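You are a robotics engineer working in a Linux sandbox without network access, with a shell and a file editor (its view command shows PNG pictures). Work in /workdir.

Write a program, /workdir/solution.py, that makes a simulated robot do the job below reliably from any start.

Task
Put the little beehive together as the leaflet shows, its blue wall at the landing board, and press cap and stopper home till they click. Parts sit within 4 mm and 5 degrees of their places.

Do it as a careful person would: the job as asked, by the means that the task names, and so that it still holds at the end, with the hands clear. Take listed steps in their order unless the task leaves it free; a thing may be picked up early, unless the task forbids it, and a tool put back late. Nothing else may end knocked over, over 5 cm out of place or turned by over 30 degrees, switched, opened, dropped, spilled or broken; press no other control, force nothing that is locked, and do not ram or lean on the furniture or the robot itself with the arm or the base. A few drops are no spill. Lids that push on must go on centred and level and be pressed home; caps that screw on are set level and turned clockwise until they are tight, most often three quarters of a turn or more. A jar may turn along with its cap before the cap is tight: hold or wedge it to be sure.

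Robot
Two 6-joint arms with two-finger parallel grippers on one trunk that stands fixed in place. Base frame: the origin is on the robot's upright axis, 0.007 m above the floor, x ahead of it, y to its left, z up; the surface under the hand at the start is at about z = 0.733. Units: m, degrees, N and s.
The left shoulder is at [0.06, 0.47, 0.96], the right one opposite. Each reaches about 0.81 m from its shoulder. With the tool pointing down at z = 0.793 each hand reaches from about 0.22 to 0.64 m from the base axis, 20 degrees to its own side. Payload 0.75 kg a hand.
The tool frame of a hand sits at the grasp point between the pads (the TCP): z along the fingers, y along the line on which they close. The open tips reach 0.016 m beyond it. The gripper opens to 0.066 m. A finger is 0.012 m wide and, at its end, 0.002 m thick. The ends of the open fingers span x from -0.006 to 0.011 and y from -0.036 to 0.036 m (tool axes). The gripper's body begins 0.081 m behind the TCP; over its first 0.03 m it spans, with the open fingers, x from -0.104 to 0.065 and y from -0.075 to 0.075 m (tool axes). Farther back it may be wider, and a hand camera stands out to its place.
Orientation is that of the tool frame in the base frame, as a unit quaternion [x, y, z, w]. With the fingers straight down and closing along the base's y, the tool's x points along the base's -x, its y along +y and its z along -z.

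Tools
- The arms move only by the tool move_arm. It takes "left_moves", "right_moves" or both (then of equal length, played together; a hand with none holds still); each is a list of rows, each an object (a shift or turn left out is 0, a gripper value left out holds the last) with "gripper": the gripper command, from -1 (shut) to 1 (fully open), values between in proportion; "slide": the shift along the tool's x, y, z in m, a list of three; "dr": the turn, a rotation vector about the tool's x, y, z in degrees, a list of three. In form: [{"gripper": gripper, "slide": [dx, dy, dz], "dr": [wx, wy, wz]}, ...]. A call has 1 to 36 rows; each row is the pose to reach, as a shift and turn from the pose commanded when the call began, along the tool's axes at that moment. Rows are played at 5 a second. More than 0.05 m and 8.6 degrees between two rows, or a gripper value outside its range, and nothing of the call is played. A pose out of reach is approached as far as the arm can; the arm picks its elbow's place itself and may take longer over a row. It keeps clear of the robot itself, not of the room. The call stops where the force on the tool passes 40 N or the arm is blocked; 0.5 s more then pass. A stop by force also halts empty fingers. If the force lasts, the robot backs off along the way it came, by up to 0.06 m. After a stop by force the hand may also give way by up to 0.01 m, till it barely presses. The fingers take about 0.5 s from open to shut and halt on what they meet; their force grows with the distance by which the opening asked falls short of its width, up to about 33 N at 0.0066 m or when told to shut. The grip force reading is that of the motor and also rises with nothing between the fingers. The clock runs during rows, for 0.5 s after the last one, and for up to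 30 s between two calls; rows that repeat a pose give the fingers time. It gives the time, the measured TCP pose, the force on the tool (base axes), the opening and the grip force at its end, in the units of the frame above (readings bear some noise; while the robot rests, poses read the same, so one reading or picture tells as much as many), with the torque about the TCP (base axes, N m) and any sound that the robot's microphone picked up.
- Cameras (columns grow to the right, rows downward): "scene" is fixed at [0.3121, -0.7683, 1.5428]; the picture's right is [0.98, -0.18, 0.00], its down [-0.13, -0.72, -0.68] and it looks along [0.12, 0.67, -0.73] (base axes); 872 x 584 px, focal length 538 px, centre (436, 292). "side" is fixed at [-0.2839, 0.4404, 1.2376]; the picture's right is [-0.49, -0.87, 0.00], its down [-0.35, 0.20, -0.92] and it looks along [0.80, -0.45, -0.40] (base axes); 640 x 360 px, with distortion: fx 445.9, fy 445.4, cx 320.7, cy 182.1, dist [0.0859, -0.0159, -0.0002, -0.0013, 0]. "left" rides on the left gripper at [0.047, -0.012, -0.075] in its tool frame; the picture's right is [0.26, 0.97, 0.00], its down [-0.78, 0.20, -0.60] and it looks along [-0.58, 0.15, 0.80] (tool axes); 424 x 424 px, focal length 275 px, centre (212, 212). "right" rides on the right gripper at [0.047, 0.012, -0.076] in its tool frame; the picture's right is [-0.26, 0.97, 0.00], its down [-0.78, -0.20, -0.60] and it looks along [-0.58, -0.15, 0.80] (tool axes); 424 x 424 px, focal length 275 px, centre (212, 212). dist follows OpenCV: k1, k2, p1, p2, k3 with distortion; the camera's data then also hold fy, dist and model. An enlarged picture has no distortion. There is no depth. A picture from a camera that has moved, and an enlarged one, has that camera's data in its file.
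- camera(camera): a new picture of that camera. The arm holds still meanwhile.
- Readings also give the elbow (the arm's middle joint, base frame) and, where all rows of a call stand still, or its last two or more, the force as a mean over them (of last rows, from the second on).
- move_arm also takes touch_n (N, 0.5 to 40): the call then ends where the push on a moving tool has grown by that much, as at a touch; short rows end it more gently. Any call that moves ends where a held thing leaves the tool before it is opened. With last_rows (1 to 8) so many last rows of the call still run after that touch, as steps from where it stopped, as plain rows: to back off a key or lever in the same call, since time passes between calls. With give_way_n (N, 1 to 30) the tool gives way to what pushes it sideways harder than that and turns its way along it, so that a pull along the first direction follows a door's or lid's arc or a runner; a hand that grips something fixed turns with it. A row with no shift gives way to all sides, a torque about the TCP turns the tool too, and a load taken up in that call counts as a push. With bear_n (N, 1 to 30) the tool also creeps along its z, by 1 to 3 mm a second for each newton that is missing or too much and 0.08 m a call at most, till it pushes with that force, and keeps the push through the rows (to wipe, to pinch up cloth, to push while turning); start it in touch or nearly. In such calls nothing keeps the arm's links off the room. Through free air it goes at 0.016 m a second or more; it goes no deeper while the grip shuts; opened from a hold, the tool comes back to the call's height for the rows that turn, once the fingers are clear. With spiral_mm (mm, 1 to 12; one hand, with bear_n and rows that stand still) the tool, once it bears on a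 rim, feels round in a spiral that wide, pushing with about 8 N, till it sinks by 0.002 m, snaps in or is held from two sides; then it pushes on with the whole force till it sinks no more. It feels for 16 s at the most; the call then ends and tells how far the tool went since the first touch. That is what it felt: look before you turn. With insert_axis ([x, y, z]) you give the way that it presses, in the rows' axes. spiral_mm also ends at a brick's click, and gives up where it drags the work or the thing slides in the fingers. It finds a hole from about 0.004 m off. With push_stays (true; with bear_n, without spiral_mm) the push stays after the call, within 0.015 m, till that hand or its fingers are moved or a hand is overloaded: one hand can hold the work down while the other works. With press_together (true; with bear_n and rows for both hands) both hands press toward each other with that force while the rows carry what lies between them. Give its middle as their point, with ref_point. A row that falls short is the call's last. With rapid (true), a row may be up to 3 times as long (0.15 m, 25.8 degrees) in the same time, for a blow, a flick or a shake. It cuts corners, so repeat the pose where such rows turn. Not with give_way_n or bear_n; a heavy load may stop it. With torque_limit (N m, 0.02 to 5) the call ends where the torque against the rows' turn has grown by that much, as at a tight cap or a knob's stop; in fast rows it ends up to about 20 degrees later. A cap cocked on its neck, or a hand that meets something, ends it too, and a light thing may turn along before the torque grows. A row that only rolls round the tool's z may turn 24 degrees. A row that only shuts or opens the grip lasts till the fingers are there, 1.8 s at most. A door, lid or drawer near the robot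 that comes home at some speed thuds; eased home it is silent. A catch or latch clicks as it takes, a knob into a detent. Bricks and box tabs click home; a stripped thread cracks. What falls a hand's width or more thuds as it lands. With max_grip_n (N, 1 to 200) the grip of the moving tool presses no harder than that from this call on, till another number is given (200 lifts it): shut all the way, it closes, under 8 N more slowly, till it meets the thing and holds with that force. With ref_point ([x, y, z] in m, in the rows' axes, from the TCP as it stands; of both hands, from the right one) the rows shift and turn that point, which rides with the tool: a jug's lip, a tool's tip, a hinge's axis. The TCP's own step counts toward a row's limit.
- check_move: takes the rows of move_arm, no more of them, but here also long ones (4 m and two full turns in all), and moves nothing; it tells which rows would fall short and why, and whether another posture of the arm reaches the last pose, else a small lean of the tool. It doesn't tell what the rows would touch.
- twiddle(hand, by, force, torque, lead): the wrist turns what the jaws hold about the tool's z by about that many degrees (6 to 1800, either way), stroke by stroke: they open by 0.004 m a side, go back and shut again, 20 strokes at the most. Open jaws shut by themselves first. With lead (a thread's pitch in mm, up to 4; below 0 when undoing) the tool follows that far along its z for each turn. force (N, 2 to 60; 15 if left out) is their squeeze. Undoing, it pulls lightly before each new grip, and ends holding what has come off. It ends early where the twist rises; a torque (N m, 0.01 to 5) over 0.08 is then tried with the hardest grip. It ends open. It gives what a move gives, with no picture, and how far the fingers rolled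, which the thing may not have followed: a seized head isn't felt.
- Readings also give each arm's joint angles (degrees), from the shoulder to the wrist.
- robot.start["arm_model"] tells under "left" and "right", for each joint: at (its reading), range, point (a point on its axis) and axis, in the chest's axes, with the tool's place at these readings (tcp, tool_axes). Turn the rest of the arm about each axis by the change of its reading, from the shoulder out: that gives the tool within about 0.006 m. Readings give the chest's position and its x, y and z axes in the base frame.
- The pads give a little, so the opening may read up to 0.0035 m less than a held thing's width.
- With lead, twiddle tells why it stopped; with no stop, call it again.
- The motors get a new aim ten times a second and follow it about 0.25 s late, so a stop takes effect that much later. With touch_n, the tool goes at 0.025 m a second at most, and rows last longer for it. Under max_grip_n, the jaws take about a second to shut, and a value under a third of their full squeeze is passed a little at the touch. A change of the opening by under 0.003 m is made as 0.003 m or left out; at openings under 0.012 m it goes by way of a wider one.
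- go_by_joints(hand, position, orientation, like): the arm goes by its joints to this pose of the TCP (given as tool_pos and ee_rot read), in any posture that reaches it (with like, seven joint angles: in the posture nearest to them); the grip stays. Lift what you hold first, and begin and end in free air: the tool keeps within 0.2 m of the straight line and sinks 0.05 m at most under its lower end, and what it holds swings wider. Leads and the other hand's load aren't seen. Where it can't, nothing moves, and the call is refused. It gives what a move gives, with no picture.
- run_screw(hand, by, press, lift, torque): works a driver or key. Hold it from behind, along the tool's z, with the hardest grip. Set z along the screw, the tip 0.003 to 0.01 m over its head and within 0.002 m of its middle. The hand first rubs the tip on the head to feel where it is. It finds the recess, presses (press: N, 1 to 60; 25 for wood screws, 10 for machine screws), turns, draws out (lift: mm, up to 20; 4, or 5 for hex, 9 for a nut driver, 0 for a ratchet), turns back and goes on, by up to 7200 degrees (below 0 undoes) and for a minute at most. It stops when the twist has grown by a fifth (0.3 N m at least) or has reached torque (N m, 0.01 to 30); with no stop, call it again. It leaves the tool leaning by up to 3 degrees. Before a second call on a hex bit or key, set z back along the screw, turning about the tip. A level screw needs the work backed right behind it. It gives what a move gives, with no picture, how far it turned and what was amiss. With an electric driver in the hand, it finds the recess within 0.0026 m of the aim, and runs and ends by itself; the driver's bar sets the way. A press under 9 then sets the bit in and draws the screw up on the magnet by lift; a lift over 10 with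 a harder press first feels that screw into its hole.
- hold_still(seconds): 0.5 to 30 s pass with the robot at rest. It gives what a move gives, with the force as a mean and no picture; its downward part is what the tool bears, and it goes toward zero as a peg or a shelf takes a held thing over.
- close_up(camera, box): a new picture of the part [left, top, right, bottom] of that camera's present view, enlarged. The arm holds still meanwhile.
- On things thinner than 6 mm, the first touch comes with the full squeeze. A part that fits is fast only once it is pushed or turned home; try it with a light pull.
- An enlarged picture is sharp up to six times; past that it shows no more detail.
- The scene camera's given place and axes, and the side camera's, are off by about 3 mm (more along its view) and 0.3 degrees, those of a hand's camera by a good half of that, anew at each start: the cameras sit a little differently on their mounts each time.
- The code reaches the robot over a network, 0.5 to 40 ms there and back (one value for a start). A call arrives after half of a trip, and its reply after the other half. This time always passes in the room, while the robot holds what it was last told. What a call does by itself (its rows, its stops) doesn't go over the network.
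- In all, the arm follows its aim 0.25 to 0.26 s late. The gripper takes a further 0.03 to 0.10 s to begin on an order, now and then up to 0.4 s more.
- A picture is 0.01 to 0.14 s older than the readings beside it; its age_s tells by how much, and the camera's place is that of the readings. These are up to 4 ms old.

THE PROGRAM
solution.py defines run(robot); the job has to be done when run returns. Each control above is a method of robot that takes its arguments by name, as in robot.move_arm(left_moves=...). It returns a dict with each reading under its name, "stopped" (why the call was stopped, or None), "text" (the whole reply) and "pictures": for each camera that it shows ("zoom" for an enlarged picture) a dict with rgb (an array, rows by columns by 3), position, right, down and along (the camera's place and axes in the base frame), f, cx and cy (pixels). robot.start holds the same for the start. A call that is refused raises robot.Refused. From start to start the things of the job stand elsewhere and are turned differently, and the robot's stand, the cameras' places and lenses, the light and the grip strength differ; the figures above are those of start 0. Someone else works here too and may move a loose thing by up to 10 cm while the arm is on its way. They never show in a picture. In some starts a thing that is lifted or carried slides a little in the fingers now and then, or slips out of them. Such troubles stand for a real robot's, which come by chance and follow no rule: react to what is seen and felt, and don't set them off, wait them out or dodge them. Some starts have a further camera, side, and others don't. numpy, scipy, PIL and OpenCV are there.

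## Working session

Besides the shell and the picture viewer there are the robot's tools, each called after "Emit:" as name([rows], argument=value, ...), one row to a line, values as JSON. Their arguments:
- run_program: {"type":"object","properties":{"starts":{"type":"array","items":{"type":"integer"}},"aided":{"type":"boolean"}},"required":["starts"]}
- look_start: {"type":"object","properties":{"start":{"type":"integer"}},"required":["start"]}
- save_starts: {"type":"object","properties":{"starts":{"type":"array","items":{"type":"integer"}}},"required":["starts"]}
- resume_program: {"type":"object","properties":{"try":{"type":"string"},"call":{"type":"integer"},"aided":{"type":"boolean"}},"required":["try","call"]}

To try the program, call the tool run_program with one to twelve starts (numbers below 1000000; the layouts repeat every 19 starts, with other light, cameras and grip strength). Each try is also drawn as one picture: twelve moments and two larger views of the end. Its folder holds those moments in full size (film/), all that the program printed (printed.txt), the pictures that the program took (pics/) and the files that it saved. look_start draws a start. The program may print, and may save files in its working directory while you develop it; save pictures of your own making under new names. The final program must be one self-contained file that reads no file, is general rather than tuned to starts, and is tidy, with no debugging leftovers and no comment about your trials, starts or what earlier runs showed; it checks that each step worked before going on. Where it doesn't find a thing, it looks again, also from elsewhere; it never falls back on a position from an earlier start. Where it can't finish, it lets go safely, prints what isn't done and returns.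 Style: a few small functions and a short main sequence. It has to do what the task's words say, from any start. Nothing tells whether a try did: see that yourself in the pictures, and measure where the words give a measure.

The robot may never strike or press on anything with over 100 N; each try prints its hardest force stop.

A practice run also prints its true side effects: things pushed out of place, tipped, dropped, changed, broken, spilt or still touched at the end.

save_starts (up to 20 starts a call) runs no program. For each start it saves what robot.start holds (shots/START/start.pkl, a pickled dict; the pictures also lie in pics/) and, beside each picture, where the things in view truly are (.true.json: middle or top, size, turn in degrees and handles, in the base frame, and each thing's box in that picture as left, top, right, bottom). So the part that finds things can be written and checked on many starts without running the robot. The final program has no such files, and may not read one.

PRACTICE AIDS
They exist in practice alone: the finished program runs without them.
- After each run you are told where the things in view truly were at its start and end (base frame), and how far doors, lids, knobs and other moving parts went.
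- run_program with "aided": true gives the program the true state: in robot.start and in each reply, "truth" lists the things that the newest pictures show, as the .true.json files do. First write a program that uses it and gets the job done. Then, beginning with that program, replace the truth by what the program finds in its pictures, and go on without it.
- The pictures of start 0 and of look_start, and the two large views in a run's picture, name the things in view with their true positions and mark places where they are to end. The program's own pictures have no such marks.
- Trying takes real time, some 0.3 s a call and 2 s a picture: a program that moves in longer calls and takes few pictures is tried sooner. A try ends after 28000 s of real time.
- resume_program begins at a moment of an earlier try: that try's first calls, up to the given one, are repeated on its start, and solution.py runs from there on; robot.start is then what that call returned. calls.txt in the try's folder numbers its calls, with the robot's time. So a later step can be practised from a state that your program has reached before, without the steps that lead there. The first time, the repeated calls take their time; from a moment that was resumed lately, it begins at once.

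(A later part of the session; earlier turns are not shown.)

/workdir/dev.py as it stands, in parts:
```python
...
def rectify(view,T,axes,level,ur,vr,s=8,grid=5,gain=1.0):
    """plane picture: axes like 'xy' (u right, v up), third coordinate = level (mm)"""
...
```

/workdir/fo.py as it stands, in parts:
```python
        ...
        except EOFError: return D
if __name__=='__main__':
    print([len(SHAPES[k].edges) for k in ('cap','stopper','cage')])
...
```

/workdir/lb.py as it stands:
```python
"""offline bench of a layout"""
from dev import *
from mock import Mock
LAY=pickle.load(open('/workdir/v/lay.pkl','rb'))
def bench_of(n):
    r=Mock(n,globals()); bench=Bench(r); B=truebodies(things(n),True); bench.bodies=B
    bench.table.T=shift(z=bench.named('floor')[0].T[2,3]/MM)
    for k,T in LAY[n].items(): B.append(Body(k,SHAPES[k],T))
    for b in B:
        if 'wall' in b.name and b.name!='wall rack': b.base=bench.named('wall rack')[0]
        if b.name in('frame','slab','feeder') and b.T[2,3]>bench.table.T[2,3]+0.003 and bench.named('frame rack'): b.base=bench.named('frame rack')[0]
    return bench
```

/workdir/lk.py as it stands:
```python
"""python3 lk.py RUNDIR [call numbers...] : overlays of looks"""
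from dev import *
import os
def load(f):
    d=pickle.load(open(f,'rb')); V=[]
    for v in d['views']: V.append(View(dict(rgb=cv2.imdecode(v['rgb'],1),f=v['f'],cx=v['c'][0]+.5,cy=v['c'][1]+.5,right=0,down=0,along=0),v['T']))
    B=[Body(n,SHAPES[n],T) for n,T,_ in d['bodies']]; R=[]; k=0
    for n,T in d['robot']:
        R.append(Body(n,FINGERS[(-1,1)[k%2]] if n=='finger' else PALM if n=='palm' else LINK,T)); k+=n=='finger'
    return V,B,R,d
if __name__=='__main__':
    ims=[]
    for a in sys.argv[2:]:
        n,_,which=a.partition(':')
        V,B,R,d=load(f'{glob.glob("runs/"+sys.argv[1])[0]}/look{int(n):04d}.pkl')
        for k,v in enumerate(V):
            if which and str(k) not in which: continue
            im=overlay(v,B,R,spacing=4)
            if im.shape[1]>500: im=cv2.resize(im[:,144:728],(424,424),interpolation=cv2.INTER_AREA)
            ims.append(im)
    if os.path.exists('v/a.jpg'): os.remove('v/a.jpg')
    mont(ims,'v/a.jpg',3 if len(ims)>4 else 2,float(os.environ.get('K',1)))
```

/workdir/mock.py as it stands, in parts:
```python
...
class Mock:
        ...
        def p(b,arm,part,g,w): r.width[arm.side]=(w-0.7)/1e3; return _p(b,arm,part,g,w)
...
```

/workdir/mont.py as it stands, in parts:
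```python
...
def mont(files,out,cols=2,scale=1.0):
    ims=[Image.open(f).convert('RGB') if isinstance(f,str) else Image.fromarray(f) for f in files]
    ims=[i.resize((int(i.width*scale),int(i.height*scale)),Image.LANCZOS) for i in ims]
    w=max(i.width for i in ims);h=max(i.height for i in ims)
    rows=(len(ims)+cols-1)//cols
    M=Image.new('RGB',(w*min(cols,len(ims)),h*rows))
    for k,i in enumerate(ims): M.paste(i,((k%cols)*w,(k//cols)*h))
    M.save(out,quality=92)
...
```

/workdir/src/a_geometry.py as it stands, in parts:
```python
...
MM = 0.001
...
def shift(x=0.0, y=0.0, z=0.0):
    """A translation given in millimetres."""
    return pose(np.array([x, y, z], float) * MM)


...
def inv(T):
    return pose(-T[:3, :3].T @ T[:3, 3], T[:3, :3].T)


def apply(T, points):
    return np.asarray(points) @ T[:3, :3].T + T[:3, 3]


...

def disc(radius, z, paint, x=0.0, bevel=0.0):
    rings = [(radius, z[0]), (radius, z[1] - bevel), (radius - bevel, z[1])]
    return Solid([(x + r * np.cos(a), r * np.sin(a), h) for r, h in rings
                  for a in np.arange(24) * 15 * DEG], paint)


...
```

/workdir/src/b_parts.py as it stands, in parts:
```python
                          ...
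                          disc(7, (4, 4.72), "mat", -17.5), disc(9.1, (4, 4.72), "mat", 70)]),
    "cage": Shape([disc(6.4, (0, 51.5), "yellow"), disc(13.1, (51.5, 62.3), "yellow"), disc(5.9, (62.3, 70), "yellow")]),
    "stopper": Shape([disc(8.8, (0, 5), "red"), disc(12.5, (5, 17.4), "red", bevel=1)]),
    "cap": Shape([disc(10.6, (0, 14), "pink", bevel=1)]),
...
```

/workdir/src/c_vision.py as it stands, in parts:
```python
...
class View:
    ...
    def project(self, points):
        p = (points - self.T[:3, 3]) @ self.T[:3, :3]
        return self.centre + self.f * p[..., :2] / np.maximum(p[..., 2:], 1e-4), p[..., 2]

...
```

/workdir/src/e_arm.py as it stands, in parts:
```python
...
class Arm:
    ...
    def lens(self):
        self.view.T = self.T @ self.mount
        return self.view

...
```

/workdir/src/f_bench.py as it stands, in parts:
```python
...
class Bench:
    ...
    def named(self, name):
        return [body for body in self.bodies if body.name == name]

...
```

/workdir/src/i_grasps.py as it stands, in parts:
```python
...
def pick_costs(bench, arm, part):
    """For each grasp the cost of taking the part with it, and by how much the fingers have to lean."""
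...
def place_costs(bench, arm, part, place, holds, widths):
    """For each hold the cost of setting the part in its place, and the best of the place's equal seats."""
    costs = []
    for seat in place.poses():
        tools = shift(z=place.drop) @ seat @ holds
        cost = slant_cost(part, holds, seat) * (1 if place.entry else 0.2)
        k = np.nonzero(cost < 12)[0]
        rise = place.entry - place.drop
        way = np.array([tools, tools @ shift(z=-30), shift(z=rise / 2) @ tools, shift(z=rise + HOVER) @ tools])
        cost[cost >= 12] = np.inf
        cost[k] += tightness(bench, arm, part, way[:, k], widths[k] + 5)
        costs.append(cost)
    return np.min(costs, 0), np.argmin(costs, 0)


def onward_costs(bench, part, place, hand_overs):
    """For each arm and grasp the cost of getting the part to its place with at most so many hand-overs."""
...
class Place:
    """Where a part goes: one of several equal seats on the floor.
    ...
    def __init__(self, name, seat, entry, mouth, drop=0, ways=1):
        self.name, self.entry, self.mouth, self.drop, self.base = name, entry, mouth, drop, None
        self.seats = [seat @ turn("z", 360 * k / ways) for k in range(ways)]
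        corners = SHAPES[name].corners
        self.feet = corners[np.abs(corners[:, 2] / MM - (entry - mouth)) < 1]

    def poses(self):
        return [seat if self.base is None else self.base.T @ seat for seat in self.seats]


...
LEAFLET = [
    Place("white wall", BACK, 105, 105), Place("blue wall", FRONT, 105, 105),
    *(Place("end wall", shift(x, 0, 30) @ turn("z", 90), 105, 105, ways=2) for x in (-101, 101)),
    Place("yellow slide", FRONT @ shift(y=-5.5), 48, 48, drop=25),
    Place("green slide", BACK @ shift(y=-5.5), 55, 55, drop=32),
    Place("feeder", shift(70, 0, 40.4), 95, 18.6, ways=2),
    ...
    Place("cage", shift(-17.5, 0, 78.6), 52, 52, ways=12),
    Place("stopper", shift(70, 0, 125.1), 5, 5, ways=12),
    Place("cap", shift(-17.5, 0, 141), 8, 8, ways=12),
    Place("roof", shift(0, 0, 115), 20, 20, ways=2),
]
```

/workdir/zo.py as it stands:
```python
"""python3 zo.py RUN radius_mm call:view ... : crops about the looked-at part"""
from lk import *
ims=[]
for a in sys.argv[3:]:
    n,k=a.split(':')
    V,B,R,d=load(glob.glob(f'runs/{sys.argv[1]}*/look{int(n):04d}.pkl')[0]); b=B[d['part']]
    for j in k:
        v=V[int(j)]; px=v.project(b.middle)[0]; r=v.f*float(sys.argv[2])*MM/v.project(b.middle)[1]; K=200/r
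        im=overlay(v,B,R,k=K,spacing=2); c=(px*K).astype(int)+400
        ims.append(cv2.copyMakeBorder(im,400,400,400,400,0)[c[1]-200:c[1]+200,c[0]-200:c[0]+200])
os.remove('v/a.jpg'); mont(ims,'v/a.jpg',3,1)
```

Emit:
run_program(starts=[9], aided=true)

```text
start 9: the program ran to its end; ended at 157 s after 126 calls; force stops 0; side effects: none; picture: runs/020_start9/film.png
truly, at the start (base frame, m): hive floor middle [0.52, -0.213, 0.805], turned -109.0 degrees; blue front wall middle [0.621, 0.023, 0.796], turned -109.0 degrees; white back wall middle [0.669, 0.007, 0.796], turned -109.0 degrees; end wall middle [0.578, 0.038, 0.796], turned -109.0 degrees; end wall middle [0.538, 0.052, 0.796], turned -109.0 degrees; yellow entrance slide middle [0.381, -0.17, 0.74], turned -24.0 degrees; green vent slide middle [0.353, -0.349, 0.74], turned 48.0 degrees; comb frame middle [0.423, 0.198, 0.786], turned -101.0 degrees; comb frame middle [0.415, 0.155, 0.786], turned -101.0 degrees; comb frame middle [0.406, 0.112, 0.786], turned -101.0 degrees; comb frame middle [0.398, 0.069, 0.786], turned -101.0 degrees; black feeder middle [0.665, 0.212, 0.78], turned 108.0 degrees; sugar slab middle [0.38, -0.023, 0.781], turned -101.0 degrees; crown board middle [0.284, -0.443, 0.749], turned -102.0 degrees; queen cage middle [0.25, -0.168, 0.772], turned 6.0 degrees; hive roof middle [0.501, -0.495, 0.771], turned -100.0 degrees
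truly, at the end (base frame, m): hive floor middle [0.52, -0.213, 0.805], turned -109.0 degrees; blue front wall middle [0.621, 0.023, 0.796], turned -109.0 degrees; white back wall middle [0.669, 0.007, 0.796], turned -109.0 degrees; end wall middle [0.578, 0.038, 0.796], turned -109.0 degrees; end wall middle [0.538, 0.052, 0.796], turned -109.0 degrees; yellow entrance slide middle [0.381, -0.17, 0.74], turned -24.0 degrees; green vent slide middle [0.353, -0.349, 0.74], turned 48.0 degrees; comb frame middle [0.423, 0.198, 0.786], turned -101.0 degrees; comb frame middle [0.415, 0.155, 0.786], turned -101.0 degrees; comb frame middle [0.406, 0.112, 0.786], turned -101.0 degrees; comb frame middle [0.398, 0.069, 0.786], turned -101.0 degrees; black feeder middle [0.665, 0.212, 0.78], turned 108.0 degrees; sugar slab middle [0.38, -0.023, 0.781], turned -101.0 degrees; crown board middle [0.284, -0.443, 0.749], turned -102.0 degrees; queen cage middle [0.253, -0.166, 0.772], turned 6.0 degrees; hive roof middle [0.503, -0.493, 0.771], turned -100.0 degrees
```

```bash
cd /workdir; ./lg '020*' | grep -e look -e SEIZE -e move_arm -e TROU -e find | cut -c1-90
```

```text
[4 6] find cap scene 0.45 [287.1 -288.7 745.1] 180 tilt 0 cpu 0.2
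[23 26] look cap 0.41/145 moved [-0.3 0.2 -0.3 0. 0. -0.5] left [-0.5 0.5 0.7 -0.2 0.1 -0.
[28 28] look cap 0.42/144 moved [0.2 0.1 0. 0. 0. 0.] 4 views all 0.46 cpu 0.4
[30 30] SEIZE right gap 19.8
[34 33] look cap 0.49/117 moved [-0.1 0.3 -0.2 0.1 0.1 -0.1] 3 views all 0.45 cpu 0.3
[41 45] look cap 0.31/135 moved [1.9 -0.7 0.7 -0.8 -0.9 0.1] left [-1.8 1. -1.9 0.5 0.2 -0
[47 50] look cap 0.33/92 moved [0.4 1.5 1. 0.1 -0.3 -0.6] right [0.6 0.6 1.1 0.4 -0. -0.3]
[59 70] look cage 0.38/335 moved [-0.3 0.9 0.5 0. 0. -0.] left [0.3 0.5 0.3 0.1 -0.1 -0.1]
[64 72] look cage 0.40/289 moved [0.1 -0.1 -0. 0. 0. 0.] 4 views all 0.41 cpu 0.4
[66 74] SEIZE right gap 24.6
[70 76] look cage 0.37/274 moved [0.4 0.7 -0.3 0.6 -0.2 0.3] 3 views all 0.36 cpu 0.3
[77 85] look cage 0.34/297 moved [0.2 0.1 0.9 0.3 -0.3 0.] 5 views all 0.41 cpu 0.5
[84 90] look cage 0.32/247 moved [0.7 0.4 -1.8 -1.3 -0.8 -0.6] 5 views all 0.44 cpu 0.5
[95 107] look roof 0.54/897 moved [0.1 -0. 0.1 0. 0. -0.2] right [-0. 0.1 -0.6 0.1 0.1 -0.
[100 110] look roof 0.47/865 moved [-0. 0.1 -0. 0. 0. -0.1] 4 views all 0.50 cpu 0.4
[104 113] SEIZE right gap 15.6
[109 116] look roof 0.49/744 moved [0.5 0. -0. -0. -0.6 0.1] 4 views all 0.52 cpu 0.5
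[114 126] look roof 0.42/535 moved [-0.7 -2.2 0.4 -0.8 0.1 0.] 3 views all 0.40 cpu 0.4
[121 131] look roof 0.40/802 moved [1.3 1.1 1.5 0.6 -0.6 -0.3] 5 views all 0.40 cpu 0.6
```

```bash
cd /workdir && python3 zo.py 020 16 41:0 47:0 && cp v/a.jpg v/b1.jpg && python3 zo.py 020 42 77:0 84:0 && cp v/a.jpg v/b2.jpg && python3 zo.py 020 170 114:0 121:0 && cp v/a.jpg v/b3.jpg && python3 -c "
import cv2,numpy as np
cv2.imwrite('v/a.jpg',np.vstack([cv2.imread(f'v/b{i}.jpg')[:,:800] for i in (1,2,3)]))"
```

```text
(no output)
```

View /workdir/v/a.jpg

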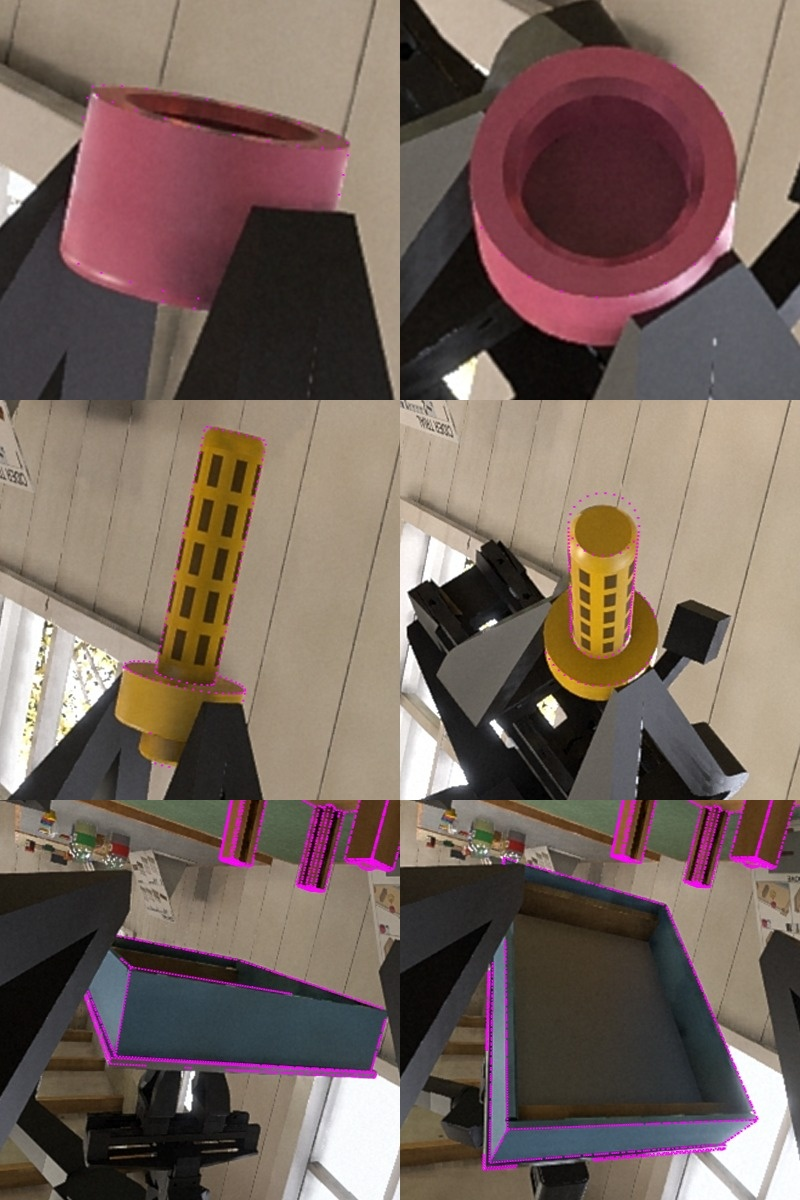

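```bash
cd /workdir
python3 - <<'EOF'
from lk import *
V,B,R,d=load('runs/020_start9/look0121.pkl'); b=B[d['part']]; v=V[0]
eye=apply(inv(b.T),v.T[:3,3]); print(eye*1e3); s=-np.sign(eye[0])
a=rectify(v,b.T,'xy',0,(-135,135),(-95,95),s=3,grid=10,gain=2)
c=rectify(v,b.T,'yz',s*119.3,(-95,95),(-10,70),s=4,grid=5,gain=2.5)
im=np.zeros((a.shape[0]+c.shape[0],a.shape[1],3),np.uint8); im[:a.shape[0]]=a; im[a.shape[0]:,:c.shape[1]]=c
Image.fromarray(im).save('v/a.jpg')
EOF
```

```text
[-203.46 -128.15 -189.88]
```

View /workdir/v/a.jpg

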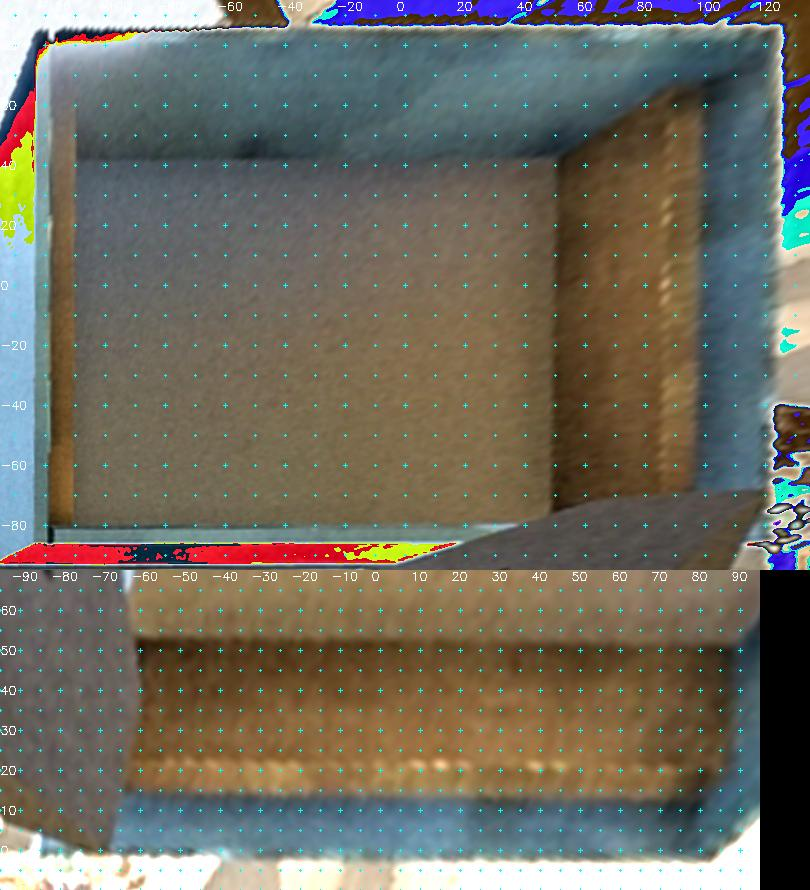

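```bash
cd /workdir && python3 - <<'EOF'
s=open('src/i_grasps.py').read()
s=s.replace('Place("roof", shift(0, 0, 115), 20, 20, ways=2)','Place("roof", shift(0, 0, 121), 34, 14, ways=2)')
s=s.replace("self.feet = corners[np.abs(corners[:, 2] / MM - (entry - mouth)) < 1]",'self.feet = corners[np.abs(corners[:, 2] / MM - (76.4 if name in ("feeder", "frame") else 0)) < 1]')
s=s.replace('shift(70, 0, 125.1), 5, 5','shift(70, 0, 125.4), 4.7, 4.7').replace("* (1 if place.entry else 0.2)","").replace("seat) \n","seat)\n")
open('src/i_grasps.py','w').write(s)
s=open('src/a_geometry.py').read()
s=s.replace('''def disc(radius, z, paint, x=0.0, bevel=0.0):
    rings = [(radius, z[0]), (radius, z[1] - bevel), (radius - bevel, z[1])]''','''def disc(radius, z, paint, x=0.0, bevel=0.0, taper=0.0):
    """A cylinder; the bevel takes off its upper edge and the taper its lower one."""
    rings = [(radius - taper, z[0]), (radius, z[0] + taper), (radius, z[1] - bevel), (radius - bevel, z[1])]''')
open('src/a_geometry.py','w').write(s)
s=open('src/b_parts.py').read()
s=s.replace('disc(6.4, (0, 51.5), "yellow")','disc(6.4, (0, 51.5), "yellow", taper=1.3)').replace('disc(8.8, (0, 5), "red"), disc(12.5, (5, 17.4), "red", bevel=1)','disc(8.8, (0, 4.7), "red", taper=1.1), disc(12.5, (4.7, 17.2), "red", bevel=1)')
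open('src/b_parts.py','w').write(s)
EOF
cat > t3.py <<'EOF'
from lb import *
for n in map(int,sys.argv[1:]):
    bench=bench_of(n); fl=bench.named('floor')[0]; o=[]; t=time.time()
    for place in LEAFLET:
        place.base=fl
        c=[b for b in bench.named(place.name) if b.base is not fl]
        if not c: continue
        part=max(c,key=lambda b:b.T[0,3])
        pk=min(pick_costs(bench,a,part)[0].min() for a in bench.arms)
        on=onward_costs(bench,part,place,0); pl=min(c.min() for c in on.values())
        if pk>4 or pl>4: o.append(f"{place.name[:5]} {pk:.0f}>{pl:.0f}")
        part.T=place.poses()[0]; part.base=fl
    print(n,' | '.join(o))
EOF
(python3 t3.py 0 1 2 3 4 5 6 7 8 9 > /tmp/a.txt & python3 t3.py 10 11 12 13 14 15 16 17 18 > /tmp/b.txt; wait; cat /tmp/a.txt /tmp/b.txt) | sed 's/inf/X/g'
```

```text
0 white 0>X | green 0>X | feede 0>X | slab 0>5 | frame 0>X | frame 0>4 | frame 0>X | frame 0>4 | cage 0>5 | roof X>8
1 white 0>X | green 1>X | feede 0>X | slab 0>4 | roof X>2
2 white X>0 | blue  7>0
3 white 13>5 | end w 1>7 | green 0>X | frame 0>X | frame 0>X | frame 0>4
4 white 0>X | green 0>X | frame 0>7 | cage X>3
5 white X>X | blue  X>2 | end w 9>2 | green 0>X | feede 0>4 | frame 0>5 | roof 0>X
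6 white X>3 | blue  11>0 | end w 8>0 | end w 2>X | yello X>0 | green 0>X | feede 0>X | slab 0>6
7 white 1>X | end w 0>X | green 0>X | feede 0>X | slab 0>4 | frame 0>X | frame 0>7 | cage 0>5 | roof 1>X
8 white 13>X | end w 0>X | green 0>X | feede 0>X | slab 0>4 | frame 0>X | frame 0>4 | frame 0>X | frame 0>5 | cage 0>6 | roof 1>5
9 white 7>1 | green 0>5
10 white X>0 | blue  5>2 | yello 0>X | feede 0>6
11 white X>2 | blue  X>1 | end w X>X | end w 13>1 | green 0>X | feede 0>X | slab 0>5 | frame 0>X | frame 0>X | frame 0>X | frame 0>X | crown 0>7
12 white 1>X | end w 0>6 | green 0>X | frame 0>X
13 white 0>5 | blue  0>X | end w 0>7 | yello 4>X | feede 0>X | slab 0>6 | frame 0>5 | frame 0>4 | roof 1>4
14 white X>2 | blue  X>X | end w 9>X | yello 0>X | green 0>X | feede 0>X | slab 0>7 | frame 0>X | frame 0>X | frame 0>X | frame 0>X | crown 0>X | cage 0>X | roof X>3
15 white X>X | blue  X>1 | end w X>X | end w 5>0 | green 0>X | frame 0>X
16 white 5>X | blue  1>X | end w 0>7 | green 0>X | feede 0>X | slab 0>4 | frame 0>X | cage 0>4 | roof 0>X
17 blue  0>X | yello 0>X | green X>0 | feede 0>X | slab 0>6 | frame 0>4
18 white 0>X | blue  0>X | end w 0>X | green 3>X | feede 0>X | slab 0>5 | frame 0>X | frame 0>5 | frame 0>8 | frame 0>5 | cage 0>6 | roof X>X
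```

```bash
cd /workdir && cat > tm.py <<'EOF'
from lb import *
import os
S=330
def P(p): p=np.atleast_2d(p); return np.int32(np.c_[(0.65-p[:,1])*S,(0.95-p[:,0])*S])
def topmap(bench,n,extra=()):
    x,y=np.mgrid[0.95:0.1:-1/S,0.65:-0.95:-1/S]; G=np.dstack([x,y,x*0+bench.table.T[2,3]])
    im=cv2.remap(bench.lens.rgb,bench.lens.project(G)[0].astype(np.float32),None,cv2.INTER_LINEAR)
    for b in [*bench.bodies,*extra]:
        if not b.base: cv2.polylines(im,[cv2.convexHull(P(apply(b.T,b.shape.corners)))],True,(255,255,0) if b in extra else (255,0,255),1)
    for a in bench.arms:
        for r in (0.5,0.6): cv2.circle(im,tuple(P(a.shoulder)[0].tolist()),int(r*S),(0,255,255),1)
    cv2.putText(im,str(n),(5,20),0,0.7,(255,255,255),2); return im
if __name__=='__main__':
    os.remove('v/a.jpg'); mont([topmap(bench_of(int(n)),n) for n in sys.argv[1:]],'v/a.jpg',3,1)
EOF
python3 tm.py 0 1 3 4 5 6 7 8 11 13 14 15 16 17 18
```

```text
(no output)
```

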